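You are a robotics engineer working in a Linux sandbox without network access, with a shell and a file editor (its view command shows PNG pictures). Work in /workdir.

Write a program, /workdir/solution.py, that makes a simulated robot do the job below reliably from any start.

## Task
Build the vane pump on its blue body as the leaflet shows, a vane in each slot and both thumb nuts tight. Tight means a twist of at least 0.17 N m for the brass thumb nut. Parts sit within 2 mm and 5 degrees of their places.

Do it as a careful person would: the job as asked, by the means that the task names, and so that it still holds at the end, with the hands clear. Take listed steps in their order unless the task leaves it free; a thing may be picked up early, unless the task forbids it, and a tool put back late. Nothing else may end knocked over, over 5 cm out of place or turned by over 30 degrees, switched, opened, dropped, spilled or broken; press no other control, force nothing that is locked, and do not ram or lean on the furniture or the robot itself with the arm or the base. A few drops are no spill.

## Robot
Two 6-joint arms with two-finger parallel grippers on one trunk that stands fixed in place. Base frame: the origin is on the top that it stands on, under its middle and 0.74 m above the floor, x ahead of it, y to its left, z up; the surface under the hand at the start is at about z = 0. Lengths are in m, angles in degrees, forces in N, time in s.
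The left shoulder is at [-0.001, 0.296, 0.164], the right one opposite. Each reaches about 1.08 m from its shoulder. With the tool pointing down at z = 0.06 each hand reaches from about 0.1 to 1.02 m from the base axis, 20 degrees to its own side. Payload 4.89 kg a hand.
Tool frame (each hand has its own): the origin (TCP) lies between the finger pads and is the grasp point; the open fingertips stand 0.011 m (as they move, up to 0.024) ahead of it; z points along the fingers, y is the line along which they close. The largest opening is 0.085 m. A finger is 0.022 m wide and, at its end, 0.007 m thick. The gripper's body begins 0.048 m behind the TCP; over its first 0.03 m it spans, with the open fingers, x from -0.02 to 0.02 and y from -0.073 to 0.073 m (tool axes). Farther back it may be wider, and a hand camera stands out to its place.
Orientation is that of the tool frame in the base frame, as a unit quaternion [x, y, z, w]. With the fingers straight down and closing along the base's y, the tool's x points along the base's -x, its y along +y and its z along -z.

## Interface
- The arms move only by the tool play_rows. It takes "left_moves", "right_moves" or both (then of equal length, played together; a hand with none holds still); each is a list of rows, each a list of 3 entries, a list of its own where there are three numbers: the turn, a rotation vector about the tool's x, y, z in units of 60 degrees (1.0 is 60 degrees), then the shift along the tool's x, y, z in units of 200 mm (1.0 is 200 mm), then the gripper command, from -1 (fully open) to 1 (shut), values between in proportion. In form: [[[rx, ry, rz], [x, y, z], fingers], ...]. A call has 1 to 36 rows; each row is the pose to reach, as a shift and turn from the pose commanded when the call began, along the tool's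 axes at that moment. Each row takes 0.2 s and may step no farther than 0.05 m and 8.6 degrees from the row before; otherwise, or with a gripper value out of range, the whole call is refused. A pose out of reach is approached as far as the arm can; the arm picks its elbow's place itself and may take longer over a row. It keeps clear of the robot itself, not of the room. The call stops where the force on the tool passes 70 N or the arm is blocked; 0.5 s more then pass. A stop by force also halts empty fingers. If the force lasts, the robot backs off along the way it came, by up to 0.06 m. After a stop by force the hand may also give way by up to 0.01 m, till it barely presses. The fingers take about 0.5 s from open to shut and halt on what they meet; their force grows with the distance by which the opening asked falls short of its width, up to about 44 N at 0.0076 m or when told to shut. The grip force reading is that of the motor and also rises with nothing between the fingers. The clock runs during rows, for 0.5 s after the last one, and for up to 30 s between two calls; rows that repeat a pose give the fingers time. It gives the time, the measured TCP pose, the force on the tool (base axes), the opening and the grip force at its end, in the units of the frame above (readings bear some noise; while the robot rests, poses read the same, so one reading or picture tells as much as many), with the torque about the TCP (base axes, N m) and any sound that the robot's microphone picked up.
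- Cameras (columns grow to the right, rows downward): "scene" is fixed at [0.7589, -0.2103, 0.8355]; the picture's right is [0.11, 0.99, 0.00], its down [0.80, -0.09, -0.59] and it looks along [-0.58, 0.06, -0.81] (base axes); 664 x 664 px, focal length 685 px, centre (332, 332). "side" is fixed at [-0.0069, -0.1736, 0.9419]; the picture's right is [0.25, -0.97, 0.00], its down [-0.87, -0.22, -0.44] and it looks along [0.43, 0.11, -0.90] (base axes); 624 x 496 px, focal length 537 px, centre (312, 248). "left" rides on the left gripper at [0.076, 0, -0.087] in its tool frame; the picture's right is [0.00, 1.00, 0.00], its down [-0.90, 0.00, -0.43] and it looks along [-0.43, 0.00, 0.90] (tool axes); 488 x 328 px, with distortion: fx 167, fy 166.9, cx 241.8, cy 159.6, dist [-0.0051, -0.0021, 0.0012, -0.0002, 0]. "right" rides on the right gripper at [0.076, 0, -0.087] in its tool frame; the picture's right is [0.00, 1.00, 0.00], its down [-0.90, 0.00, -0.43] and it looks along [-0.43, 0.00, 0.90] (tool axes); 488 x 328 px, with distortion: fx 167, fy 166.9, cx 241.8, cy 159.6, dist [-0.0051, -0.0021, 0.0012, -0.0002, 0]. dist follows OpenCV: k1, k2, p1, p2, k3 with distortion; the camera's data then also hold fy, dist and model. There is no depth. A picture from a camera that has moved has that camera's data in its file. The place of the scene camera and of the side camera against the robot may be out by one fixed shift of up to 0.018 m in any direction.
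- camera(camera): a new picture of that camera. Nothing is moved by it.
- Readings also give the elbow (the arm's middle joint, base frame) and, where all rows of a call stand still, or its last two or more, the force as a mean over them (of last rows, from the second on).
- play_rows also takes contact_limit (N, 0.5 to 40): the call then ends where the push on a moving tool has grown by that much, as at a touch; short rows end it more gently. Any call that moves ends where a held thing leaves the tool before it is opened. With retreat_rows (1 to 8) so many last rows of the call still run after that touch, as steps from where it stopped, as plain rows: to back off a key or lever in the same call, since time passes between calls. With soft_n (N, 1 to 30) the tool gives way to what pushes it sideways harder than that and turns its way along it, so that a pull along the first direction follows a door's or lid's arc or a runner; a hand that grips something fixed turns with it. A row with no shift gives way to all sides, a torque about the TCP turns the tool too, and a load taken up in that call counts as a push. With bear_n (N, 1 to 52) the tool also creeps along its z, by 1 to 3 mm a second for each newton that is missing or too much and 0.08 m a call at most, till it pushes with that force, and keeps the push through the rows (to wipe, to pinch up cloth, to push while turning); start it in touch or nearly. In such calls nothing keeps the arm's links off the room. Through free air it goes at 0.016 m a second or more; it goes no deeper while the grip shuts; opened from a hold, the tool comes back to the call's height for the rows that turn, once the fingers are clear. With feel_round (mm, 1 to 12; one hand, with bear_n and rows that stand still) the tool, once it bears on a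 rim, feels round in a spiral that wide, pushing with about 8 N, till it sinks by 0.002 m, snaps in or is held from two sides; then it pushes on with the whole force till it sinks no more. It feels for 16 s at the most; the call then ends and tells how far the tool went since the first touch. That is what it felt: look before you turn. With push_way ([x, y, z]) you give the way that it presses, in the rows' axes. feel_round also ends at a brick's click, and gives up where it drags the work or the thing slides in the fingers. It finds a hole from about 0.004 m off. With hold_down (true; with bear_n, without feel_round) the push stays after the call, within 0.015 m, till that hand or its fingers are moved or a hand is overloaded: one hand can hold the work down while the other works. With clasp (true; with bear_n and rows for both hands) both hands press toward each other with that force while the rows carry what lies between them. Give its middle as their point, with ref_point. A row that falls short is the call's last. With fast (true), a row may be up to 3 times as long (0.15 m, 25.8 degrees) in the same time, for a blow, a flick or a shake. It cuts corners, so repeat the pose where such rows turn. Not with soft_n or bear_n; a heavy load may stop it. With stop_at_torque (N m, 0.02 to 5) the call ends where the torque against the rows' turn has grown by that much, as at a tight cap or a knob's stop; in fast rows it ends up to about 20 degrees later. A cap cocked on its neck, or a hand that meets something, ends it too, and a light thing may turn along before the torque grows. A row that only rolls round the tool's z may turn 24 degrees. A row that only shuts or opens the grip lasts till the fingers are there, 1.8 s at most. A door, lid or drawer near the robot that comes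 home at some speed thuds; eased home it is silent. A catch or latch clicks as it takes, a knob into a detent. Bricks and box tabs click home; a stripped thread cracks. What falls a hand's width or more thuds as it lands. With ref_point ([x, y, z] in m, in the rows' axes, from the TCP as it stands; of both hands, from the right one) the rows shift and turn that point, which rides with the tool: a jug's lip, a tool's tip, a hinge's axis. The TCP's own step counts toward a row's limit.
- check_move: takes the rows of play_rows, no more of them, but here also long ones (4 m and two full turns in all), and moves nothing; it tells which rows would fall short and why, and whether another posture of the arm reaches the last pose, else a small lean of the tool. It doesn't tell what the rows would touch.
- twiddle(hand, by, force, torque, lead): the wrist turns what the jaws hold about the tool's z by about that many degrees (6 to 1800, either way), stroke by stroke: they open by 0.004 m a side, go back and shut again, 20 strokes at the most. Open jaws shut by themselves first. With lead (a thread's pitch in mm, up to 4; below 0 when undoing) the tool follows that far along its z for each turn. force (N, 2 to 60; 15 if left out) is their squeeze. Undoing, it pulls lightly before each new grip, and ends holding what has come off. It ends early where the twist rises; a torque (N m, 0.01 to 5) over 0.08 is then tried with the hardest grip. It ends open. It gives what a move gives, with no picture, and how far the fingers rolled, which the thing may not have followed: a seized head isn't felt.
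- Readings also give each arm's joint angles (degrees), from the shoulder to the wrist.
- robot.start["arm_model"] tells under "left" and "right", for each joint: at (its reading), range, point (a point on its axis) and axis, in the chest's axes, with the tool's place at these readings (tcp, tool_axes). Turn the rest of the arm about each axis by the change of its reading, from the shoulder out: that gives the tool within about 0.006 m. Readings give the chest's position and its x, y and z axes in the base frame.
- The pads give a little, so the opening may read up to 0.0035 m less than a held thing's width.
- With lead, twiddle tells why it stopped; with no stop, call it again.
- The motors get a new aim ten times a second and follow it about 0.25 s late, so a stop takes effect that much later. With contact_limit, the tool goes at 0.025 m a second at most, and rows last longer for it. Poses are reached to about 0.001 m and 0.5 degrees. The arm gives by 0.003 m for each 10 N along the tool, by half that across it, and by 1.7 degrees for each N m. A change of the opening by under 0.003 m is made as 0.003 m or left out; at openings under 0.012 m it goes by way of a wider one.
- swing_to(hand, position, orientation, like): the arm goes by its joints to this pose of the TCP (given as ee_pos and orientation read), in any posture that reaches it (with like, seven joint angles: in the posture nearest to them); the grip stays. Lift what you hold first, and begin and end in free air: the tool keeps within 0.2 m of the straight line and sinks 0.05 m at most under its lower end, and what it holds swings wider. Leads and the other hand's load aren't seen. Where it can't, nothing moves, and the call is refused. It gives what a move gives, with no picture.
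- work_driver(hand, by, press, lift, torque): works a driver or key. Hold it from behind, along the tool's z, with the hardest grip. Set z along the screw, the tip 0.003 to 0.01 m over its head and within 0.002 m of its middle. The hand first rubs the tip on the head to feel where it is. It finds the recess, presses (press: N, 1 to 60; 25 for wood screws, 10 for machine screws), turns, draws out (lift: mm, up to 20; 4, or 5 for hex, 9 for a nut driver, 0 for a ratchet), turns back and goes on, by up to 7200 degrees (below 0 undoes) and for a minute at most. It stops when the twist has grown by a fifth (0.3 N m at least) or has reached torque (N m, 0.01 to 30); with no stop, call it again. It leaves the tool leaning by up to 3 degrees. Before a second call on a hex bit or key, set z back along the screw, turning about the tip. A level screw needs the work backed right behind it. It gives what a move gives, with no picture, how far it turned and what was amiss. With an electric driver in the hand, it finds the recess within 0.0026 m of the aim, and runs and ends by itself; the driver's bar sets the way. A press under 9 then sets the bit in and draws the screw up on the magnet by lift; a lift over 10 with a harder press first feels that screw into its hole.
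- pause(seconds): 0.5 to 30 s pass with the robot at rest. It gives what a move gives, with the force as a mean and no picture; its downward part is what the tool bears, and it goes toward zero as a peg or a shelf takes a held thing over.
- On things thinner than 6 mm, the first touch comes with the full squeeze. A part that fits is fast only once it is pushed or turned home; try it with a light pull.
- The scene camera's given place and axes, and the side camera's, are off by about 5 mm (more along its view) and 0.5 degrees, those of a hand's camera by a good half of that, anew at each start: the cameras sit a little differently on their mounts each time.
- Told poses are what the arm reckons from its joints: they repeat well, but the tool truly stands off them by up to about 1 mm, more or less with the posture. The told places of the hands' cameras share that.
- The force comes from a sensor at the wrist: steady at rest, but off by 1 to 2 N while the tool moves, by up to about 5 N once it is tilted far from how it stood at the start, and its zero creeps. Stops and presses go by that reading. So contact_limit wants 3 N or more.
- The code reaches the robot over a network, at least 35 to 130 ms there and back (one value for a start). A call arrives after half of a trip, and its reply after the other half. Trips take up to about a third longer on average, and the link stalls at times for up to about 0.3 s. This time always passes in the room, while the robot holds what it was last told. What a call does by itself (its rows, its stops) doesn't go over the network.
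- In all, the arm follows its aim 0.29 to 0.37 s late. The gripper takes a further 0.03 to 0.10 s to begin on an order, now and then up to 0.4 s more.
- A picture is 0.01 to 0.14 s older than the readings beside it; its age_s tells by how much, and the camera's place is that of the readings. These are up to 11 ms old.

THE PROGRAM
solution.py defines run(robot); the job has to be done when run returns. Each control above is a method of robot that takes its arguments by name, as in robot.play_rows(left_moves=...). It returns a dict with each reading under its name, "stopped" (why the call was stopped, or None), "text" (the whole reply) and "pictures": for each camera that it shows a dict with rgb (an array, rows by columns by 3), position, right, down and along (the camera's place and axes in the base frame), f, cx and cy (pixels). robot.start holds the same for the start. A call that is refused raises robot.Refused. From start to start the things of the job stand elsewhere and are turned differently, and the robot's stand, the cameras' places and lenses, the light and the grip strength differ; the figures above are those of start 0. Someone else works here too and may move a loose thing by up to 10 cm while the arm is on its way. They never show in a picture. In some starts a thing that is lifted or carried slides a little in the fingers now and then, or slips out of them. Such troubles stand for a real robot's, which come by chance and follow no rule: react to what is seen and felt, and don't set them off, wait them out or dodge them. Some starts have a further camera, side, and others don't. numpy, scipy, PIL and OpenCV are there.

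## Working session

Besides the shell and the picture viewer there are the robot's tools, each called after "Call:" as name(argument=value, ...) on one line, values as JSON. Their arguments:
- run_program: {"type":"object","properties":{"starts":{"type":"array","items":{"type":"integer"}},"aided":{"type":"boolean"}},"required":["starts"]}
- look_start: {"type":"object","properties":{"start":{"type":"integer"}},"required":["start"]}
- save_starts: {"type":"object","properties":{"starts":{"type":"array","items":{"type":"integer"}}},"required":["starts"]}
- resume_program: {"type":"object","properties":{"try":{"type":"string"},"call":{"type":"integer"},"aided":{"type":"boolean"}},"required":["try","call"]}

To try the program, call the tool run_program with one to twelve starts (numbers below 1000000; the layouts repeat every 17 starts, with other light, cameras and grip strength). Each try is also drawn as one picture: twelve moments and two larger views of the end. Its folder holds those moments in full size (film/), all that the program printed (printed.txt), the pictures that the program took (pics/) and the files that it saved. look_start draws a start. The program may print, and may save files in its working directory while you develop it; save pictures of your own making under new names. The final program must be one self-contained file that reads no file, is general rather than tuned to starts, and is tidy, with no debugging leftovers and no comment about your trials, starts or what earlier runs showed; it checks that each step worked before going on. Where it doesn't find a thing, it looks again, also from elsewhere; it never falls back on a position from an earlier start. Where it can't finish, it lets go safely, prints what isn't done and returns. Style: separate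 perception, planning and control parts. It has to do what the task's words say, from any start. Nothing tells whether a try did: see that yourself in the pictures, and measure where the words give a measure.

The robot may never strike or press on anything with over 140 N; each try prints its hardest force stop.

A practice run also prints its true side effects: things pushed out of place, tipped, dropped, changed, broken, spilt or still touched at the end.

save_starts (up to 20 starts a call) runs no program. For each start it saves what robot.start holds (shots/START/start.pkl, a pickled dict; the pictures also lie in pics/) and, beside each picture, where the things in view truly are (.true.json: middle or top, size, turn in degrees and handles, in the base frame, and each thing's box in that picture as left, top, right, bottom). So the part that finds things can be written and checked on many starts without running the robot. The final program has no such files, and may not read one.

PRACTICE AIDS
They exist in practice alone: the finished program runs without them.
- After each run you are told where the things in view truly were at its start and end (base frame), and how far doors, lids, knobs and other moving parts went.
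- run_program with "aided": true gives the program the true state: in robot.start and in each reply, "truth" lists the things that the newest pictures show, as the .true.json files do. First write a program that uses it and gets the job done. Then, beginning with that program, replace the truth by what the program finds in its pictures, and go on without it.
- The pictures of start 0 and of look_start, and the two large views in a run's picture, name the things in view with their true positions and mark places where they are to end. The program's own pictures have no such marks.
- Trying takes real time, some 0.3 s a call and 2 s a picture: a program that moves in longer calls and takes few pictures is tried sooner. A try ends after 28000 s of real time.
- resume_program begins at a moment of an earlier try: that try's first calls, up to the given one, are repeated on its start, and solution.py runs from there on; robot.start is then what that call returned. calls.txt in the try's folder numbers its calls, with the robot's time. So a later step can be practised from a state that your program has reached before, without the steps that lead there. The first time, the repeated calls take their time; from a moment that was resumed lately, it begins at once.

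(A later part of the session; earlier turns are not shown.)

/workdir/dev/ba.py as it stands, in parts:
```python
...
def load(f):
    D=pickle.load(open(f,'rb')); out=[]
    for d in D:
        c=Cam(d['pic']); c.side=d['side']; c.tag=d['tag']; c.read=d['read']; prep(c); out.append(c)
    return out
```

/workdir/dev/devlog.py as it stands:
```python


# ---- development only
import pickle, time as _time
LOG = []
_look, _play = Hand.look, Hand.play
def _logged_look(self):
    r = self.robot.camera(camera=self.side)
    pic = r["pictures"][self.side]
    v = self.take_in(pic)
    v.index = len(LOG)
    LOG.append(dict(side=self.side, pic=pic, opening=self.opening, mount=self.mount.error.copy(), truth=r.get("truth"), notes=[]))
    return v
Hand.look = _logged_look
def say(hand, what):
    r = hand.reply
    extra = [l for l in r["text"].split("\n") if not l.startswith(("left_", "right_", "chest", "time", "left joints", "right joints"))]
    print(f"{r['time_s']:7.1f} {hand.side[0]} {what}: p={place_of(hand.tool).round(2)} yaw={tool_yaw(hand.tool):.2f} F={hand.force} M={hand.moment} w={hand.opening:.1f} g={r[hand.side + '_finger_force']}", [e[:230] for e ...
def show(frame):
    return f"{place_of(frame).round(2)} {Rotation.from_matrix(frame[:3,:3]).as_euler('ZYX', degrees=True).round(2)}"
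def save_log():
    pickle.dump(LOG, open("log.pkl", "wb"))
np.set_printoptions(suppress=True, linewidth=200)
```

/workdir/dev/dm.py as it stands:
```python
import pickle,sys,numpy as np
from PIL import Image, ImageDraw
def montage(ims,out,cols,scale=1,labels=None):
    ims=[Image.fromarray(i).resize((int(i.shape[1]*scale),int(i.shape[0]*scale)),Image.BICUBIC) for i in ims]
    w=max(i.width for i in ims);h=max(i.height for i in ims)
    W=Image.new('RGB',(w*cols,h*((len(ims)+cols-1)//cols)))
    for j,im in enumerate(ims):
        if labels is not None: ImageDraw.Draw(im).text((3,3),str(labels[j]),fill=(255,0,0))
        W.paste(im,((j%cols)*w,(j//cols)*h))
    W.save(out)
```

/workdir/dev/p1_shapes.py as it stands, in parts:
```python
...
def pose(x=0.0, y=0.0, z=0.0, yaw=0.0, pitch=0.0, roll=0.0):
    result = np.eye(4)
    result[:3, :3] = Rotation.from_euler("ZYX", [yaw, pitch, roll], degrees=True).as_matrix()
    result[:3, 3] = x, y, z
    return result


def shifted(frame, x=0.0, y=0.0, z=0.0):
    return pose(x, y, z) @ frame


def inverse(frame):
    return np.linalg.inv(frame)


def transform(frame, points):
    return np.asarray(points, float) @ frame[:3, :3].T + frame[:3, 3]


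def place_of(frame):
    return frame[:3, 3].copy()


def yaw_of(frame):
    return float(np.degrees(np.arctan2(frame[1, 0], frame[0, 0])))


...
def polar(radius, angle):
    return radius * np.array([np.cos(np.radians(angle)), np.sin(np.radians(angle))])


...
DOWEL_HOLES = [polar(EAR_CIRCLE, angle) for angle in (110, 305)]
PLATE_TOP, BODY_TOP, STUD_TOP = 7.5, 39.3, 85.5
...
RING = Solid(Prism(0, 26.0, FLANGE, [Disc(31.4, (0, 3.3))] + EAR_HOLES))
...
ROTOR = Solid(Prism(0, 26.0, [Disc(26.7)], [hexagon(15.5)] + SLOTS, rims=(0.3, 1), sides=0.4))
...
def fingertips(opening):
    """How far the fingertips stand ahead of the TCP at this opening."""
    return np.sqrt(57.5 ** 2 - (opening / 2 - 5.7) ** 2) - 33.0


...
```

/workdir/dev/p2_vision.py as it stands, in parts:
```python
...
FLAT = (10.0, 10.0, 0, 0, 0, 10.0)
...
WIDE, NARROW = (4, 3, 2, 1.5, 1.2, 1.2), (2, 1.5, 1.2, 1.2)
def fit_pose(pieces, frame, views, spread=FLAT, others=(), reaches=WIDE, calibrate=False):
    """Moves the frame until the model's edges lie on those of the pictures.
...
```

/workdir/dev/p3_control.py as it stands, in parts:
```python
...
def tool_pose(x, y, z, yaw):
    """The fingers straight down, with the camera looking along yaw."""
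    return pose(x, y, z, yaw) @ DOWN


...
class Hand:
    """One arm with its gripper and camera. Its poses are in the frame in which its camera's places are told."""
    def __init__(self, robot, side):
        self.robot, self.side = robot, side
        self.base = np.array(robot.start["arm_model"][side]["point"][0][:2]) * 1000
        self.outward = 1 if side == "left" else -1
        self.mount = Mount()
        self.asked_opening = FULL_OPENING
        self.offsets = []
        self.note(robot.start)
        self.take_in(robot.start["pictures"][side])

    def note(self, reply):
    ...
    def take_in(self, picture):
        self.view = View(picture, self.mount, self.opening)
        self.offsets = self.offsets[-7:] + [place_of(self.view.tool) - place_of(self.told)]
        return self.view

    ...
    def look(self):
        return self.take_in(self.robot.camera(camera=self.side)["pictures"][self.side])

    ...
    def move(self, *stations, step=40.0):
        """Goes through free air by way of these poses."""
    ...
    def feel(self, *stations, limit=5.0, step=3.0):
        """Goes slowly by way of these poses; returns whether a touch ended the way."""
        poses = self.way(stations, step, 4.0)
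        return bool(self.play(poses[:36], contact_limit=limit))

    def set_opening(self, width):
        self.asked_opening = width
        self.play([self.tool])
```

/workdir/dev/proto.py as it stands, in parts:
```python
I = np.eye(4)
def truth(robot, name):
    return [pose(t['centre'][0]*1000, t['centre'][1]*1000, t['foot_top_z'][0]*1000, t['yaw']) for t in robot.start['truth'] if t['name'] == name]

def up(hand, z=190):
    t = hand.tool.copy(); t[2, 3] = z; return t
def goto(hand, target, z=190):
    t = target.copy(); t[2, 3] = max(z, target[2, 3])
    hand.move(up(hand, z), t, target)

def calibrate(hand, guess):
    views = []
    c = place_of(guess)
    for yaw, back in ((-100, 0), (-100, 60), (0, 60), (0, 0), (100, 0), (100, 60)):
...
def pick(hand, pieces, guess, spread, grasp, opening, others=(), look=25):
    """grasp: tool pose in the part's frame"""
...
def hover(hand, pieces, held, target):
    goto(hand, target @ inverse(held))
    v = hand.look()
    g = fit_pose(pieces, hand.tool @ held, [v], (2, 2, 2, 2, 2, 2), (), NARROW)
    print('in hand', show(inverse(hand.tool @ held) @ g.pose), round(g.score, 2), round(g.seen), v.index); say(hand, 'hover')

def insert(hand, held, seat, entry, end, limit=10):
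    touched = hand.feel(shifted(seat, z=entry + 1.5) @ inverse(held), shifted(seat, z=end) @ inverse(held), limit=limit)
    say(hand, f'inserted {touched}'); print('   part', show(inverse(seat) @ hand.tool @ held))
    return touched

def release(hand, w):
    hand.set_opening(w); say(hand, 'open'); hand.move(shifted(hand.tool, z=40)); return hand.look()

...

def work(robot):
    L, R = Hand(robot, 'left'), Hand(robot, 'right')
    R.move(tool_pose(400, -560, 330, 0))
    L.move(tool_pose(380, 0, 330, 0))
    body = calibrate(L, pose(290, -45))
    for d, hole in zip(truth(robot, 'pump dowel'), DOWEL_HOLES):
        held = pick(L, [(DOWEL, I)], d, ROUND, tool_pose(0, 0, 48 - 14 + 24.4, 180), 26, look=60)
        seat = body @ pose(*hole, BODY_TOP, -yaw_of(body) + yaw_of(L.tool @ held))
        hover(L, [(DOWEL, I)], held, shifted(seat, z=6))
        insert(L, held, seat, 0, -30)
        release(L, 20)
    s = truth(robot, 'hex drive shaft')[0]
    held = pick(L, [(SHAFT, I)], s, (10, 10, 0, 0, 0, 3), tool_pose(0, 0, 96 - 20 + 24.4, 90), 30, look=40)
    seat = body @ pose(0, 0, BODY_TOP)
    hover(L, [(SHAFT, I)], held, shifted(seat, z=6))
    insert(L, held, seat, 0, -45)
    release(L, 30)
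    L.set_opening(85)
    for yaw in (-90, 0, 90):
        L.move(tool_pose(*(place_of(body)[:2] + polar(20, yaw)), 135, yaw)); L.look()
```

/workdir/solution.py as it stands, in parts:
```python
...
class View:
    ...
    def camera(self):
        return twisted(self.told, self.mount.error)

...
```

View /workdir/runs/005_start0/film.png

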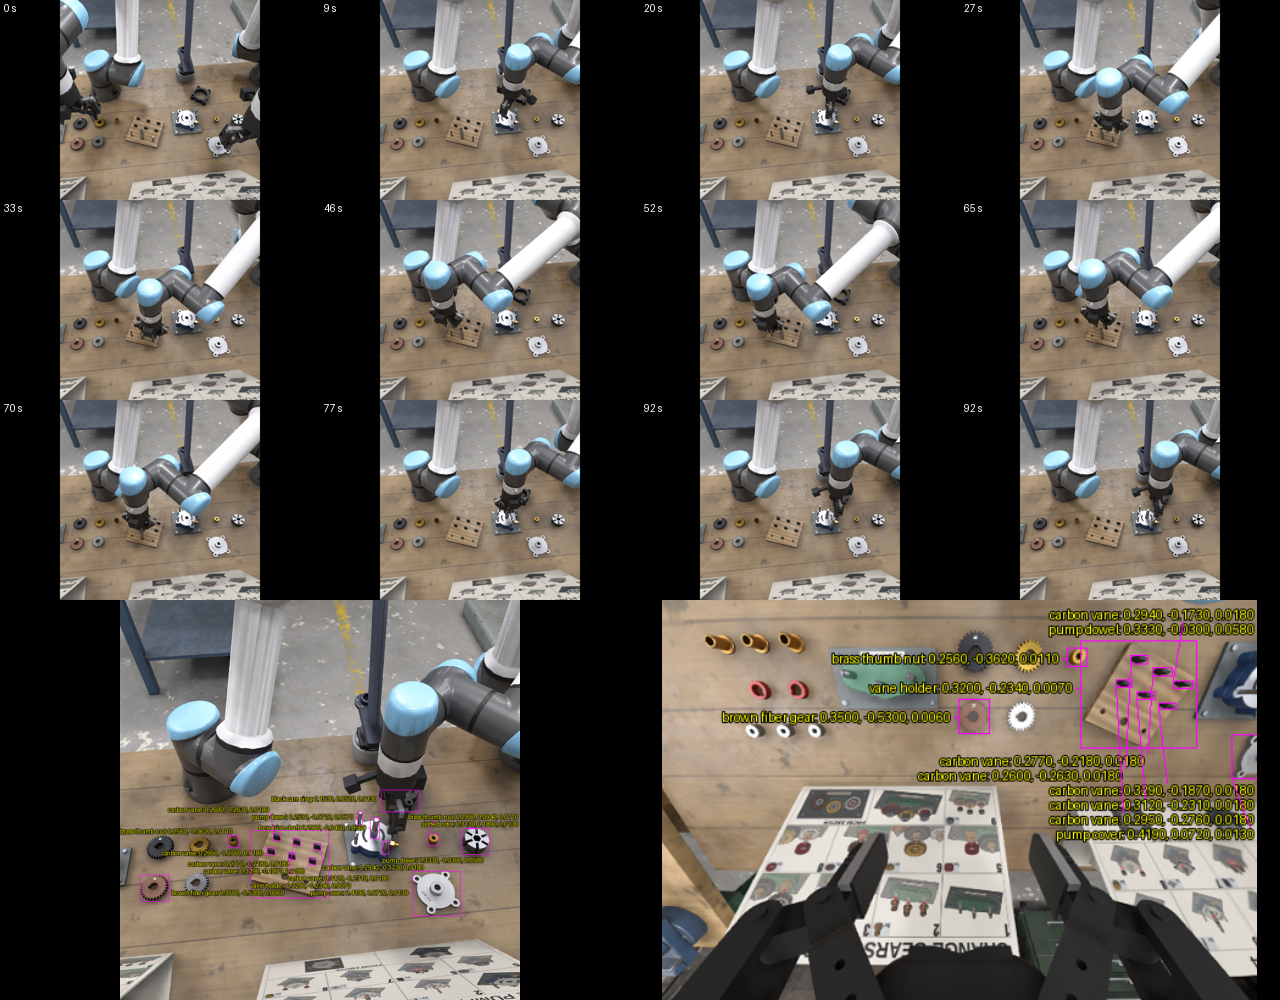

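```bash
cd /workdir; cat runs/005_start0/calls.txt; ls runs/005_start0/pics | head -50; cat shots/0/pics/*scene*.true.json | head -c 5000
```

```text
1 1.8 s play_rows
2 3.7 s play_rows
3 9.1 s play_rows
4 9.2 s camera
5 10.6 s play_rows
6 10.7 s camera
7 14.3 s play_rows
8 14.4 s camera
9 15.8 s play_rows
10 15.9 s camera
11 19.5 s play_rows
12 19.6 s camera
13 21.0 s play_rows
14 21.1 s camera
15 22.8 s play_rows
16 27.1 s play_rows
17 27.2 s camera
18 28.6 s play_rows
19 30.4 s play_rows
20 31.6 s play_rows
21 31.7 s camera
22 33.4 s play_rows
23 36.6 s play_rows
24 36.7 s camera
25 38.9 s play_rows
26 40.0 s play_rows
27 41.2 s play_rows
28 41.3 s camera
29 42.5 s play_rows
30 45.6 s play_rows
31 45.7 s camera
32 47.1 s play_rows
33 48.9 s play_rows
34 50.0 s play_rows
35 50.2 s camera
36 51.8 s play_rows
37 55.1 s play_rows
38 55.2 s camera
39 57.3 s play_rows
40 59.1 s play_rows
41 60.3 s play_rows
42 60.4 s camera
43 61.5 s play_rows
44 64.5 s play_rows
45 64.6 s camera
46 65.8 s play_rows
47 67.4 s play_rows
48 68.5 s play_rows
49 68.7 s camera
50 70.2 s play_rows
51 73.2 s play_rows
52 73.3 s camera
53 77.2 s play_rows
54 78.4 s play_rows
55 79.8 s play_rows
56 79.9 s camera
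57 81.3 s play_rows
58 84.6 s play_rows
59 84.8 s camera
60 88.2 s play_rows
61 88.4 s camera
62 91.8 s play_rows
63 91.8 s camera
000_left.json
000_left.png
000_right.json
000_right.png
000_scene.json
000_scene.png
000_side.json
000_side.png
005_left.json
005_left.png
007_left.json
007_left.png
010_left.json
010_left.png
012_left.json
012_left.png
015_left.json
015_left.png
017_left.json
017_left.png
021_left.json
021_left.png
025_left.json
025_left.png
029_left.json
029_left.png
034_left.json
034_left.png
038_left.json
038_left.png
042_left.json
042_left.png
046_left.json
046_left.png
051_left.json
051_left.png
055_left.json
055_left.png
059_left.json
059_left.png
063_left.json
063_left.png
068_left.json
068_left.png
072_left.json
072_left.png
074_left.json
074_left.png
077_left.json
077_left.png
{"time_s": 0.0, "things": [{"name": "pump dowel", "centre": [0.374, -0.204, 0.029], "size": [0.008, 0.008, 0.048], "yaw": 159.0, "tilt": 0, "foot_top_z": [0.005, 0.053], "box": [305, 452, 313, 471]}, {"name": "pump dowel", "centre": [0.34, -0.293, 0.029], "size": [0.008, 0.008, 0.048], "yaw": 159.0, "tilt": 0, "foot_top_z": [0.005, 0.053], "box": [233, 435, 243, 454]}, {"name": "hex drive shaft", "centre": [0.357, -0.248, 0.053], "size": [0.015, 0.017, 0.096], "yaw": -111.0, "tilt": 0, "foot_top_z": [0.005, 0.101], "box": [264, 424, 280, 465]}, {"name": "slotted rotor", "centre": [0.313, 0.189, 0.013], "size": [0.054, 0.053, 0.026], "yaw": 164.0, "tilt": 0, "foot_top_z": [0.0, 0.026], "box": [567, 379, 608, 419]}, {"name": "carbon vane", "centre": [0.294, -0.173, 0.018], "size": [0.015, 0.005, 0.026], "yaw": -111.0, "tilt": 0, "foot_top_z": [0.005, 0.031], "box": [321, 403, 333, 415]}, {"name": "carbon vane", "centre": [0.277, -0.218, 0.018], "size": [0.015, 0.005, 0.026], "yaw":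 -111.0, "tilt": 0, "foot_top_z": [0.005, 0.031], "box": [287, 395, 299, 407]}, {"name": "carbon vane", "centre": [0.26, -0.263, 0.018], "size": [0.015, 0.005, 0.026], "yaw": -111.0, "tilt": 0, "foot_top_z": [0.005, 0.031], "box": [254, 388, 266, 399]}, {"name": "carbon vane", "centre": [0.329, -0.187, 0.018], "size": [0.015, 0.005, 0.026], "yaw": -111.0, "tilt": 0, "foot_top_z": [0.005, 0.031], "box": [314, 427, 325, 439]}, {"name": "carbon vane", "centre": [0.312, -0.231, 0.018], "size": [0.015, 0.005, 0.026], "yaw": -111.0, "tilt": 0, "foot_top_z": [0.005, 0.031], "box": [279, 419, 291, 431]}, {"name": "carbon vane", "centre": [0.295, -0.276, 0.018], "size": [0.015, 0.005, 0.026], "yaw": -111.0, "tilt": 0, "foot_top_z": [0.005, 0.031], "box": [245, 411, 257, 423]}, {"name": "black cam ring", "centre": [0.153, 0.052, 0.013], "size": [0.105, 0.099, 0.026], "yaw": 166.0, "tilt": 0, "foot_top_z": [0.0, 0.026], "box": [432, 284, 501, 351]}, {"name": "pump cover", "centre": [0.419, 0.072, 0.013], "size": [0.105, 0.099, 0.025], "yaw": 28.0, "tilt": 0, "foot_top_z": [0.0, 0.025], "box": [485, 454, 565, 524]}, {"name": "brass thumb nut", "centre": [0.299, 0.094, 0.011], "size": [0.022, 0.021, 0.021], "yaw": -134.0, "tilt": 0, "foot_top_z": [0.0, 0.021], "box": [511, 388, 529, 407]}, {"name": "brass thumb nut", "centre": [0.256, -0.362, 0.011], "size": [0.022, 0.021, 0.021], "yaw": -28.0, "tilt": 0, "foot_top_z": [0.0, 0.021], "box": [179, 391, 197, 410]}, {"name": "vane pump leaflet", "centre": [0.628, -0.084, 0.133], "size": [0.42, 0.193, 0.265], "yaw": -89.0, "tilt": 0, "foot_top_z": [0.0, 0.265], "box": [227, 563, 664, 664]}, {"name": "bright steel gear", "centre": [0.35, -0.44, 0.006], "size": [0.052, 0.052, 0.012], "yaw": -91.0, "tilt": 0, "foot_top_z": [0.0, 0.012], "box":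 [106, 451, 148, 491]}]}
```

```bash
cd /workdir; ls pics | head; cat > dev/v1.py <<'E'
import sys; sys.path.insert(0,'/workdir/dev')
import pickle, numpy as np
from dm import montage
L=pickle.load(open('/workdir/runs/005_start0/log.pkl','rb'))
print(len(L))
ims=[L[i]['pic']['rgb'][40:260,120:370] for i in (6,7,8,9,13,16,17,18,19)]
montage(ims,'/workdir/pics/a.png',3,2.0,[6,7,8,9,13,16,17,18,19])
E
python dev/v1.py; ls pics
```

```text
21
a.png
```

View /workdir/pics/a.png

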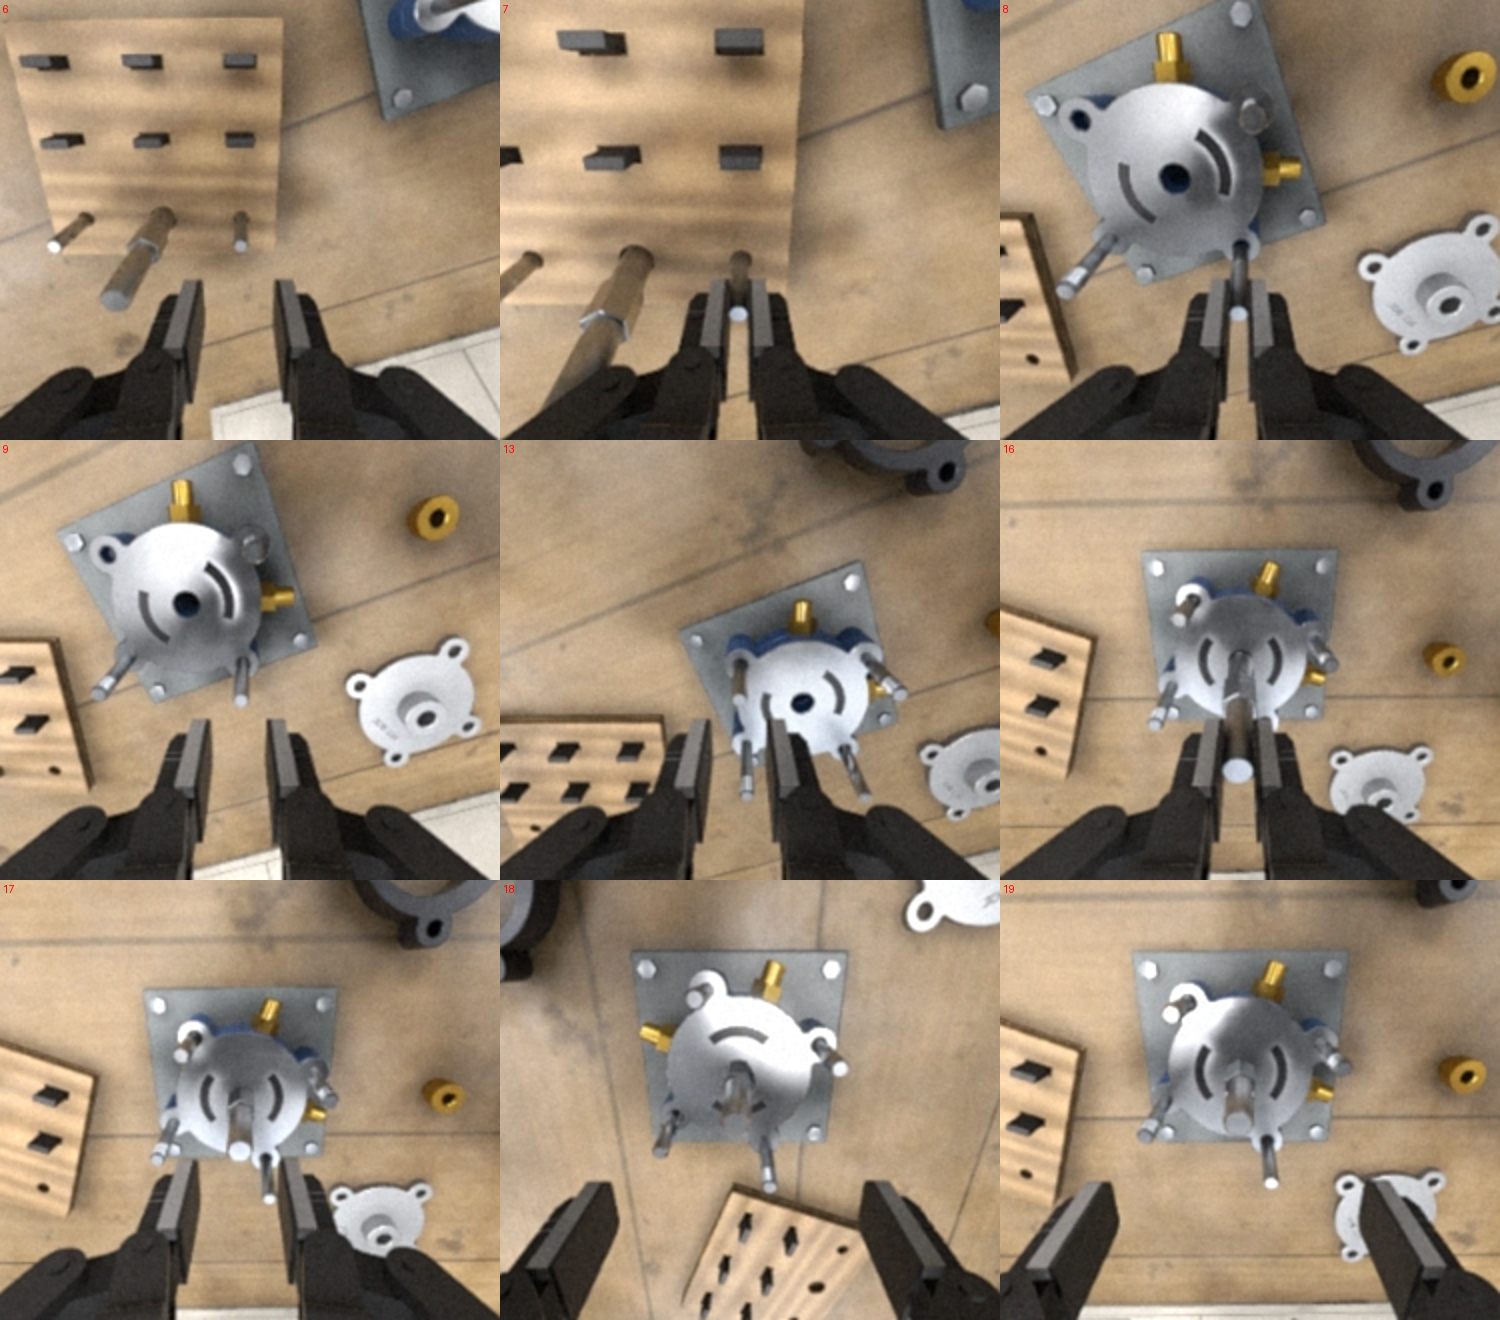

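```bash
cd /workdir/dev; cat > proto2.py <<'E'

def run(robot):
    print(robot.start.keys(), robot.start['pictures'].keys())
    print(robot.start['text'])
    def p(r): print(np.array(r['left_ee_pos'])*1000, r['left_wrist_force'], r['left_moment'], r['left_opening'], r['stopped'], [l for l in r['text'].split('\n') if not l.startswith(('left_','right_','chest','time'))])
    for lim in (15, 25, 40):
        p(robot.play_rows(left_moves=[[[0,0,0],[0,0,k*2/200],1] for k in range(1,12)], contact_limit=lim))
    p(robot.play_rows(left_moves=[[[0,0,0],[0,0,0],1] for k in range(1,12)], bear_n=40))
    p(robot.pause(seconds=1))
    robot.camera(camera='left')
    p(robot.play_rows(left_moves=[[[0,0,0],[0,0,0],0.5] for k in range(1,3)]))
    p(robot.play_rows(left_moves=[[[0,0,0],[0,0,-0.2],0.5] for k in range(1,3)]))
    robot.camera(camera='left')
E
cat p1_shapes.py proto2.py > ../solution.py
```

```text
(no output)
```

Call:
resume_program(try="005_start0", call=39, aided=true)

```text
start 0: the program ran to its end; ended at 74 s after 9 calls; force stops 0; side effects: none; picture: runs/006_start0/film.png
truly, at the start (base frame, m): pump dowel middle [0.374, -0.204, 0.029], turned 159.0 degrees; pump dowel middle [0.34, -0.293, 0.029], turned 159.0 degrees; hex drive shaft middle [0.357, -0.248, 0.053], turned -111.0 degrees; slotted rotor middle [0.313, 0.189, 0.013], turned 164.0 degrees; carbon vane middle [0.294, -0.173, 0.018], turned -111.0 degrees; carbon vane middle [0.277, -0.218, 0.018], turned -111.0 degrees; carbon vane middle [0.26, -0.263, 0.018], turned -111.0 degrees; carbon vane middle [0.329, -0.187, 0.018], turned -111.0 degrees; carbon vane middle [0.312, -0.231, 0.018], turned -111.0 degrees; carbon vane middle [0.295, -0.276, 0.018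], turned -111.0 degrees; black cam ring middle [0.153, 0.052, 0.013], turned 166.0 degrees; pump cover middle [0.419, 0.072, 0.013], turned 28.0 degrees; brass thumb nut middle [0.299, 0.094, 0.011], turned -134.0 degrees; brass thumb nut middle [0.256, -0.362, 0.011], turned -28.0 degrees; vane pump leaflet middle [0.628, -0.084, 0.133], turned -89.0 degrees; bright steel gear middle [0.35, -0.44, 0.006], turned -91.0 degrees
truly, at the end (base frame, m): pump dowel middle [0.333, -0.03, 0.058], turned 158.0 degrees; pump dowel middle [0.253, -0.072, 0.05], turned 159.0 degrees; hex drive shaft middle [0.357, -0.249, 0.053], turned -111.0 degrees; slotted rotor middle [0.313, 0.189, 0.013], turned 164.0 degrees; carbon vane middle [0.294, -0.173, 0.018], turned -111.0 degrees; carbon vane middle [0.277, -0.218, 0.018], turned -111.0 degrees; carbon vane middle [0.26, -0.263, 0.018], turned -111.0 degrees; carbon vane middle [0.329, -0.187, 0.018], turned -111.0 degrees; carbon vane middle [0.312, -0.231, 0.018], turned -111.0 degrees; carbon vane middle [0.295, -0.276, 0.018], turned -111.0 degrees; black cam ring middle [0.153, 0.052, 0.013], turned 166.0 degrees; pump cover middle [0.419, 0.072, 0.013], turned 28.0 degrees; brass thumb nut middle [0.299, 0.094, 0.011], turned -134.0 degrees; brass thumb nut middle [0.256, -0.362, 0.011], turned -28.0 degrees; vane holder middle [0.32, -0.234, 0.007], turned -111.0 degrees; brown fiber gear middle [0.35, -0.53, 0.006], turned -88.0 degrees
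nt angles', 'left_elbow', 'right_ee_pos', 'right_orientation', 'right_wrist_force', 'right_moment', 'right_opening', 'right_finger_force', 'right_joint angles', 'right_elbow', "left joints allow a turn about the tool's z of", 'chest position', 'chest axes', 'stopped in row 7 (left hand)', 'truth', 'pictures', 'arm_model']) dict_keys([])
time_s: 57.3
left_ee_pos: [0.2544, -0.0723, 0.0942]
left_orientation: [0.181, 0.983, -0.001, 0.001]
left_wrist_force: [-0.5, -1.8, -3.3]
left_moment: [0.02, -0.14, -0.01]
left_opening: 0.0081
left_finger_force: 43.4
left_joint angles: [53.8, 13.9, 0.0, 114.0, 128.1, 90.0, 32.9]
left_elbow: [0.115, 0.3342, 0.577]
right_ee_pos: [0.3995, -0.5597, 0.3293]
right_orientation: [0.0, 1.0, 0.0, 0.001]
right_wrist_force: [0.4, 0.5, -0.1]
right_moment: [-0.07, 0.07, -0.01]
right_opening: 0.0851
right_finger_force: 0.2
right_joint angles: [-43.8, -20.8, 0.0, 109.3, 88.6, 90.0, -43.7]
right_elbow: [-0.044, -0.3111, 0.5611]
left joints allow a turn about the tool's z of: [200.0, -140.0]
chest position: [0.0001, 0.0, 0.1639]
chest axes: [[1.0, 0.0, 0.0], [0.0, 1.0, 0.0], [0.0, 0.0, 1.0]]
stopped in row 7 (left hand): the force on the tool changed by as much as was asked; the commanded pose now lies on the row's line, as far along as the tool got
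[254.5 -72.3  87.2] [0.1, -0.6, 1.1] [0.07, -0.11, 0.0] 0.0081 stopped in row 9 (left hand): the force on the tool changed by as much as was asked; the commanded pose now lies on the row's line, as far along as the tool got ["left joints allow a turn about the tool's z of: [200.0, -140.0]", "stopped in row 9 (left hand): the force on the tool changed by as much as was asked; the commanded pose now lies on the row's line, as far along as the tool got"]
[255.2 -72.4  75.8] [-1.6, 1.6, 24.6] [0.2, -0.13, 0.02] 0.0081 None ["left joints allow a turn about the tool's z of: [200.0, -140.0]"]
[255.3 -72.4  64.6] [-3.3, 9.7, 52.5] [0.22, 0.23, 0.11] 0.0081 None ["left joints allow a turn about the tool's z of: [200.0, -140.0]"]
[255.3 -72.4  64.6] [-1.7, 4.1, 37.8] [0.33, 0.04, -0.04] 0.0081 None ["left joints allow a turn about the tool's z of: [200.0, -140.0]"]
[255.3 -72.4  64.6] [-0.9, 5.7, 38.6] [0.29, 0.05, 0.07] 0.0081 None []
[255.4 -72.4  64.5] [0.0, -0.2, -0.3] [0.05, 0.0, 0.04] 0.0213 None ["left joints allow a turn about the tool's z of: [200.0, -140.0]"]
[253.7 -72.1  88.4] [-0.6, -0.7, -0.2] [0.11, -0.08, -0.01] 0.0213 None ["left joints allow a turn about the tool's z of: [200.0, -140.0]"]
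```

```bash
cd /workdir/dev; python - <<'E'
s=open('p3_control.py').read()
s=s.replace('''        self.take_in(robot.start["pictures"][side])
''','''        self.look()
''')
open('p3_control.py','w').write(s)
s=open('proto.py').read()
i=s.index('def work(robot):')
open('protolib.py','w').write(s[:i]+'''
def truth(robot, name):
    import json
    return [pose(*t) for t in TRUE[name]]
TRUE = {'ring': [(153+0.66, 52+2.67, 0, 166)], 'rotor': [(313, 189, 0, 164)], 'cover': [(419+1.29, 72-2.43, 0, 28)], 'nut': [(299, 94, 0, 0), (256, -362, 0, 0)],
        'vane': [(294,-173,5,-111),(277,-218,5,-111),(260,-263,5,-111),(329,-187,5,-111),(312,-231,5,-111),(295,-276,5,-111)]}
def setup(robot):
    L = Hand(robot, 'left')
    L.mount.error = np.array([1.95642486, -0.80638873, 3.93800921, 0.00404666, 0.00233072, 0.00417516]); L.mount.calibrated = True
    L.asked_opening = L.opening if L.reply['left_finger_force'] < 10 else 0
    return L, pose(290.77, -45.07, 0, -89.94)
''')
E
cat > proto3.py <<'E'
def work(robot):
    L, body = setup(robot)
    L.move(up(L, 150))
    L.set_opening(0)
    for hole in DOWEL_HOLES:
        p = transform(body, [*hole, 0])
        goto(L, tool_pose(p[0], p[1], 90 + 24.2, yaw_of(body) + np.degrees(np.arctan2(hole[1], hole[0])) + (180 if hole[1] < 0 else 0)), 150)
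        say(L, 'above')
        for lim in (5, 30, 40):
            t = L.feel(shifted(L.tool, z=-22), limit=lim); say(L, f'press {lim} {t}')
        L.move(up(L, 150))
    r = truth(robot, 'ring')[0]
    held = pick(L, [(RING, I)], r, FLAT, tool_pose(0, 0, 26 - 12 + 13.5, 65 + 90), 85, look=60)
    print('held', show(held))
    seat = body @ pose(0, 0, BODY_TOP)
    goto(L, shifted(seat, z=70) @ inverse(held)); L.look()
    L.move(shifted(seat, z=50) @ inverse(held))
    v = L.look()
    g = fit_pose([(RING, I)], L.tool @ held, [v], (2, 2, 2, 2, 2, 2), (), NARROW)
    print('in hand', show(inverse(L.tool @ held) @ g.pose), round(g.score, 2), round(g.seen), v.index); say(L, 'hover')
    insert(L, held, seat, 46, -3)
    L.look()
    release(L, 85)
    r = truth(robot, 'rotor')[0]
    held = pick(L, [(ROTOR, I)], r, FLAT, tool_pose(0, 0, 26 - 7 + fingertips(53.4), 210), 75, look=60)
    print('held', show(held))
    seat = body @ pose(0, 0, BODY_TOP, 240)
    hover(L, [(ROTOR, I)], held, shifted(seat, z=70))
    insert(L, held, seat, 65, 8.5)
    L.look()
    release(L, 70)
    L.set_opening(85)
    for yaw in (-90, 0, 90):
        L.move(tool_pose(*(place_of(body)[:2] + polar(20, yaw)), 135, yaw)); L.look()
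E
cat p1_shapes.py p2_vision.py p3_control.py devlog.py protolib.py proto3.py > ../solution.py
```

```text
(no output)
```

Call:
resume_program(try="005_start0", call=63, aided=true)

```text
start 0: the program ran to its end; ended at 171 s after 52 calls; force stops 0; side effects: none; picture: runs/007_start0/film.png
truly, at the start (base frame, m): pump dowel middle [0.374, -0.204, 0.029], turned 159.0 degrees; pump dowel middle [0.34, -0.293, 0.029], turned 159.0 degrees; hex drive shaft middle [0.357, -0.248, 0.053], turned -111.0 degrees; slotted rotor middle [0.313, 0.189, 0.013], turned 164.0 degrees; carbon vane middle [0.294, -0.173, 0.018], turned -111.0 degrees; carbon vane middle [0.277, -0.218, 0.018], turned -111.0 degrees; carbon vane middle [0.26, -0.263, 0.018], turned -111.0 degrees; carbon vane middle [0.329, -0.187, 0.018], turned -111.0 degrees; carbon vane middle [0.312, -0.231, 0.018], turned -111.0 degrees; carbon vane middle [0.295, -0.276, 0.018], turned -111.0 degrees; black cam ring middle [0.153, 0.052, 0.013], turned 166.0 degrees; pump cover middle [0.419, 0.072, 0.013], turned 28.0 degrees; brass thumb nut middle [0.299, 0.094, 0.011], turned -134.0 degrees; brass thumb nut middle [0.256, -0.362, 0.011], turned -28.0 degrees; vane pump leaflet middle [0.628, -0.084, 0.133], turned -89.0 degrees; bright steel gear middle [0.35, -0.44, 0.006], turned -91.0 degrees
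truly, at the end (base frame, m): pump dowel middle [0.334, -0.03, 0.054], turned 159.0 degrees; hex drive shaft middle [0.29, -0.045, 0.056], turned -88.0 degrees; slotted rotor middle [0.29, -0.045, 0.053], turned 152.0 degrees; carbon vane middle [0.294, -0.173, 0.018], turned -111.0 degrees; carbon vane middle [0.277, -0.218, 0.018], turned -111.0 degrees; carbon vane middle [0.26, -0.263, 0.018], turned -111.0 degrees; carbon vane middle [0.329, -0.187, 0.018], turned -111.0 degrees; carbon vane middle [0.312, -0.231, 0.018], turned -111.0 degrees; carbon vane middle [0.295, -0.276, 0.018], turned -111.0 degrees; black cam ring middle [0.292, -0.045, 0.087], turned -90.0 degrees; pump cover middle [0.419, 0.072, 0.013], turned 28.0 degrees; brass thumb nut middle [0.299, 0.094, 0.011], turned -134.0 degrees; brass thumb nut middle [0.256, -0.362, 0.011], turned -28.0 degrees; vane holder middle [0.32, -0.234, 0.007], turned -111.0 degrees; brown fiber gear middle [0.35, -0.53, 0.006], turned -88.0 degrees; change gear leaflet middle [0.588, -0.685, 0.133], turned -90.0 degrees
 along as the tool got"]
  113.8 l press 40 True: p=[254.65 -71.46  97.69] yaw=34.91 F=[-0.3 -0.6  0.1] M=[ 0.1  -0.05  0.01] w=0.0 g=35.2 ["stopped in row 8 (left hand): the force on the tool changed by as much as was asked; the commanded pose now lies on the row's line, as far along as the tool got"]
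seen [154.12  54.9    0.  ] [166.31   0.     0.  ] 0.76 431 1
  123.6 l down False: p=[154.25  54.35  27.41] yaw=-38.54 F=[-0.7 -0.1 -0.4] M=[ 0.04 -0.13  0.  ] w=84.8 g=0.0 
  125.5 l shut: p=[154.15  54.55  27.61] yaw=-38.90 F=[-1.1 -0.8 -0.1] M=[ 0.06 -0.21 -0.01] w=80.1 g=43.5 
gripped [153.81  54.95   0.  ] [166.1   0.    0. ] 0.7 373 2
  127.2 l lifted: p=[153.77  55.18  42.93] yaw=-38.90 F=[-0.1 -0.4 -5.3] M=[ 0.07 -0.03  0.  ] w=80.1 g=43.6 
held [ 0.4  -0.04 27.65] [ -24.94   -0.15 -179.87]
in hand [-0.03 -0.18  0.05] [ 0.16  0.31 -0.27] 0.71 373 4
  133.4 l hover: p=[290.77 -44.5  117.25] yaw=65.01 F=[-0.5 -0.5 -4.8] M=[ 0.09 -0.09  0.01] w=80.1 g=43.1 
  135.7 l inserted True: p=[290.38 -45.14 104.15] yaw=65.51 F=[ 0.4 -1.  -4.1] M=[0.07 0.   0.  ] w=80.1 g=43.8 ["stopped in row 8 (left hand): the force on the tool changed by as much as was asked; the commanded pose now lies on the row's line, as far along as the tool got"]
   part [ 0.32 -0.53 37.2 ] [0.39 0.4  0.1 ]
  137.0 l open: p=[290.37 -45.14 104.32] yaw=65.50 F=[ 0.2 -0.4  0.3] M=[0.07 0.03 0.02] w=85.1 g=0.0 
seen [313.76 189.43   0.  ] [164.58   0.     0.  ] 0.84 227 7
  146.1 l down False: p=[313.76 189.43  38.51] yaw=14.70 F=[-0.3 -0.4  0.4] M=[ 0.07 -0.05  0.03] w=75.3 g=0.0 
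  147.9 l shut: p=[313.56 189.43  38.61] yaw=14.70 F=[-1.5  0.2  1.5] M=[-0.02 -0.1   0.01] w=53.5 g=43.4 
gripped [313.59 189.32   0.  ] [164.43   0.     0.  ] 0.75 188 8
  149.6 l lifted: p=[313.99 189.65  54.16] yaw=14.70 F=[-0.2 -0.1 -3.4] M=[ 0.03 -0.02  0.  ] w=53.5 g=43.0 
held [ 0.28 -0.08 38.8 ] [ 30.23   0.29 179.96]
in hand [0.18 0.03 0.48] [-0.06  0.33 -0.44] 0.81 188 9
  153.0 l hover: p=[290.6  -44.52 148.05] yaw=0.18 F=[-0.2 -0.6 -3. ] M=[ 0.1  -0.03  0.03] w=53.5 g=43.4 
  156.4 l inserted True: p=[290.78 -45.93 120.95] yaw=0.11 F=[-0.2 -0.7 -2. ] M=[ 0.04 -0.06  0.01] w=53.5 g=43.6 ["stopped in row 14 (left hand): the force on the tool changed by as much as was asked; the commanded pose now lies on the row's line, as far along as the tool got"]
   part [-0.52  1.14 42.85] [-0.18  0.14  0.24]
  157.8 l open: p=[290.79 -46.02 121.02] yaw=0.11 F=[-0.3 -0.5 -0.1] M=[ 0.09 -0.03  0.  ] w=70.0 g=0.1
```

```bash
cd /workdir; cut -c1-170 runs/007_start0/printed.txt | head -14; cat > dev/v1.py <<'E'
import sys; sys.path.insert(0,'/workdir/dev')
import pickle, numpy as np
from dm import montage
L=pickle.load(open('/workdir/runs/%s/log.pkl'%sys.argv[1],'rb'))
print(len(L))
ids=[int(a) for a in sys.argv[2:]] or range(len(L))
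ims=[L[i]['pic']['rgb'][30:250,120:370] for i in ids]
montage(ims,'/workdir/pics/a.png',3 if len(ims)<=9 else 4,2.0 if len(ims)<=9 else 1.5,list(ids))
E
python dev/v1.py 007_start0 2 3 4 5 6 9 10 11 13
```

```text
   97.7 l above: p=[333.05 -29.06 113.99] yaw=20.28 F=[-0.7 -0.7  0.1] M=[ 0.12 -0.09  0.03] w=0.0 g=35.4 
   99.5 l press 5 True: p=[333.55 -30.06 105.79] yaw=20.28 F=[ 0.2 -0.1  1.2] M=[-0.01 -0.01  0.02] w=0.0 g=34.9 ["stopped in row 6 (left hand): the force on the tool cha
  101.8 l press 30 True: p=[334.55 -30.86 101.69] yaw=20.17 F=[ 0.  -1.6  2.1] M=[ 0.13 -0.09  0.  ] w=0.0 g=35.7 ["stopped in row 8 (left hand): the force on the tool ch
  104.0 l press 40 True: p=[334.25 -30.36 101.29] yaw=20.28 F=[-0.7  0.   1.6] M=[ 0.08 -0.08 -0.01] w=0.0 g=33.6 ["stopped in row 8 (left hand): the force on the tool ch
  107.3 l above: p=[253.45 -70.76 114.39] yaw=34.91 F=[-0.5 -0.3  0. ] M=[ 0.05 -0.08  0.03] w=0.0 g=34.8 
  109.2 l press 5 True: p=[253.75 -71.26 104.19] yaw=34.91 F=[ 0.  -0.7  0.3] M=[ 0.08 -0.03 -0.01] w=0.0 g=35.4 ["stopped in row 6 (left hand): the force on the tool cha
  111.5 l press 30 True: p=[254.15 -71.56 100.29] yaw=34.91 F=[ 0.3 -1.2  1.8] M=[ 0.09 -0.05  0.  ] w=0.0 g=35.1 ["stopped in row 8 (left hand): the force on the tool ch
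  113.8 l press 40 True: p=[254.65 -71.46  97.69] yaw=34.91 F=[-0.3 -0.6  0.1] M=[ 0.1  -0.05  0.01] w=0.0 g=35.2 ["stopped in row 8 (left hand): the force on the tool ch
seen [154.12  54.9    0.  ] [166.31   0.     0.  ] 0.76 431 1
  123.6 l down False: p=[154.25  54.35  27.41] yaw=-38.54 F=[-0.7 -0.1 -0.4] M=[ 0.04 -0.13  0.  ] w=84.8 g=0.0 
  125.5 l shut: p=[154.15  54.55  27.61] yaw=-38.90 F=[-1.1 -0.8 -0.1] M=[ 0.06 -0.21 -0.01] w=80.1 g=43.5 
gripped [153.81  54.95   0.  ] [166.1   0.    0. ] 0.7 373 2
  127.2 l lifted: p=[153.77  55.18  42.93] yaw=-38.90 F=[-0.1 -0.4 -5.3] M=[ 0.07 -0.03  0.  ] w=80.1 g=43.6 
held [ 0.4  -0.04 27.65] [ -24.94   -0.15 -179.87]
15
```

View /workdir/pics/a.png

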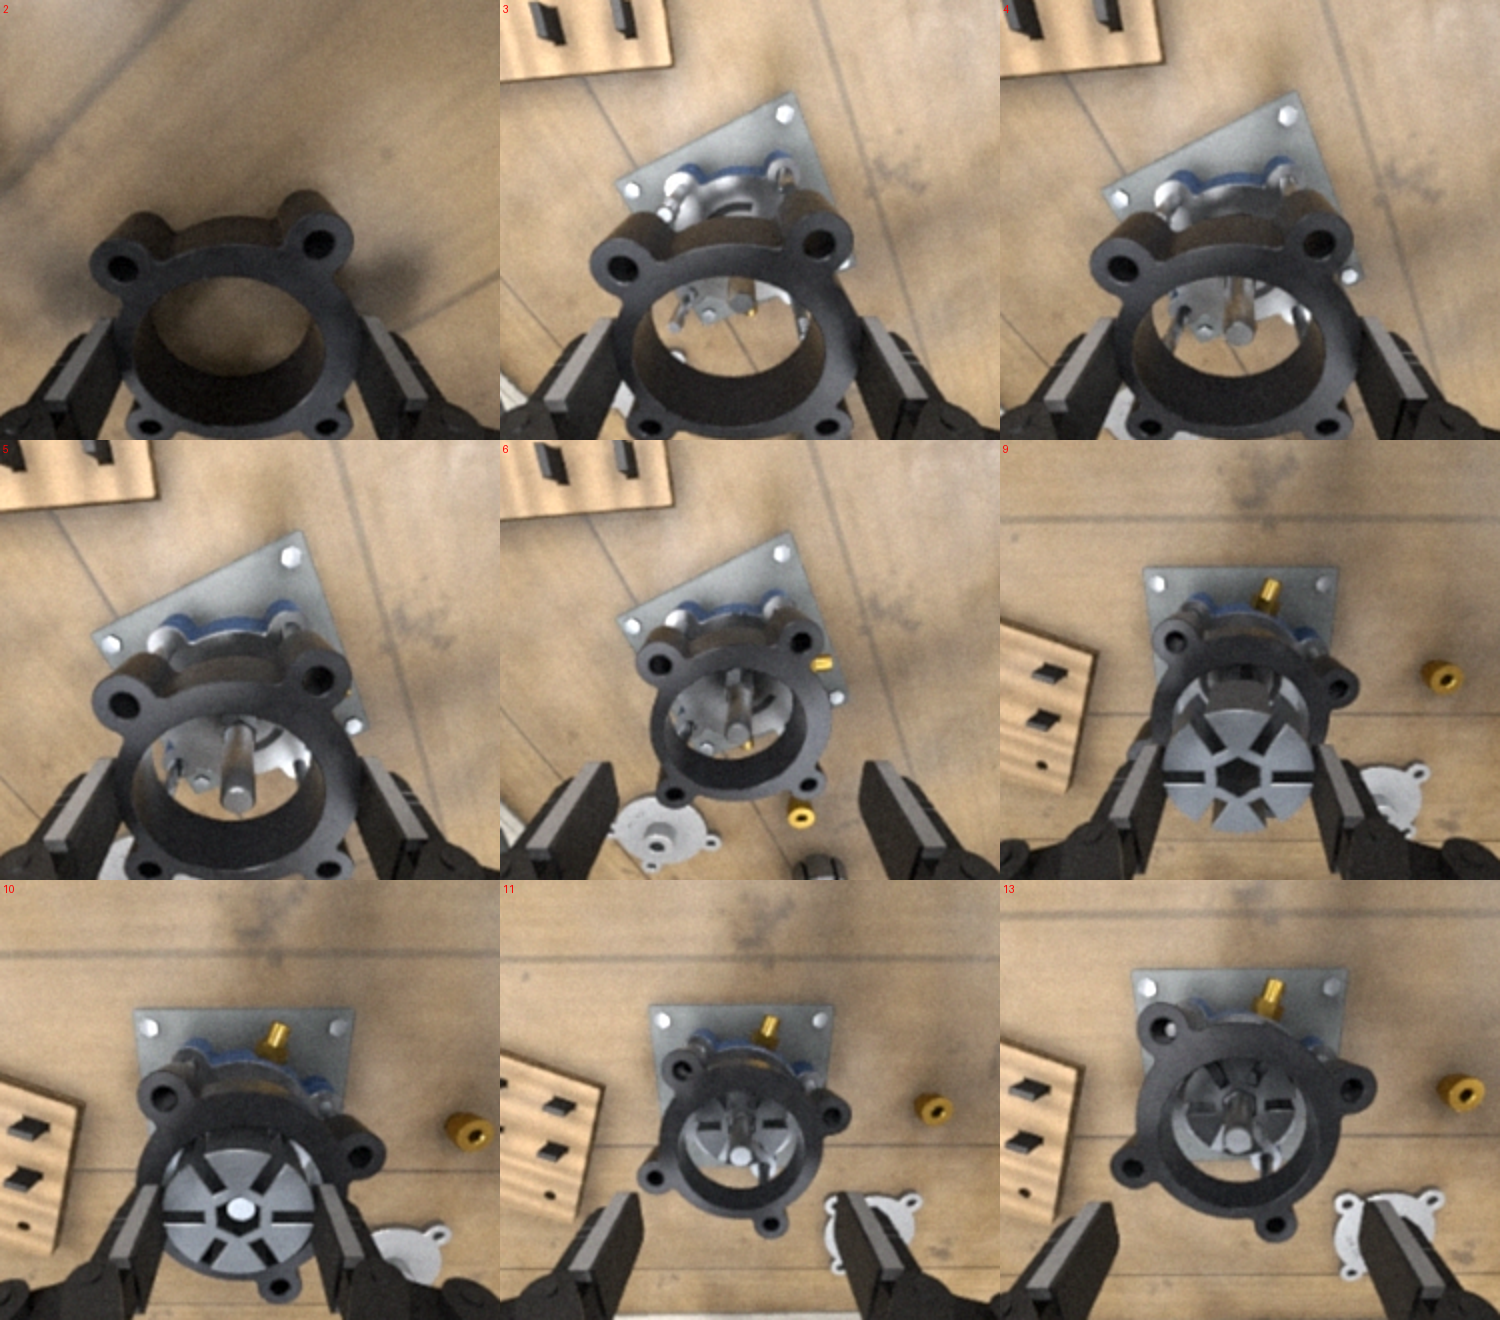

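```bash
cd /workdir/dev; cat > proto2.py <<'E'

def run(robot):
    def p(r): print(np.array(r['left_ee_pos'])*1000, r['left_wrist_force'], r['left_moment'], r['left_opening'], r['stopped'])
    p(robot.play_rows(left_moves=[[[0,0,0],[0,0,4/200],1]]*3))
    for k in range(26):
        p(robot.play_rows(left_moves=[[[0,0,0],[0,0,1/200],1]]*3))
    print('back')
    for k in range(16):
        p(robot.play_rows(left_moves=[[[0,0,0],[0,0,-2/200],1]]*3))
    robot.camera(camera='left')
E
cat p1_shapes.py proto2.py > ../solution.py
```

```text
(no output)
```

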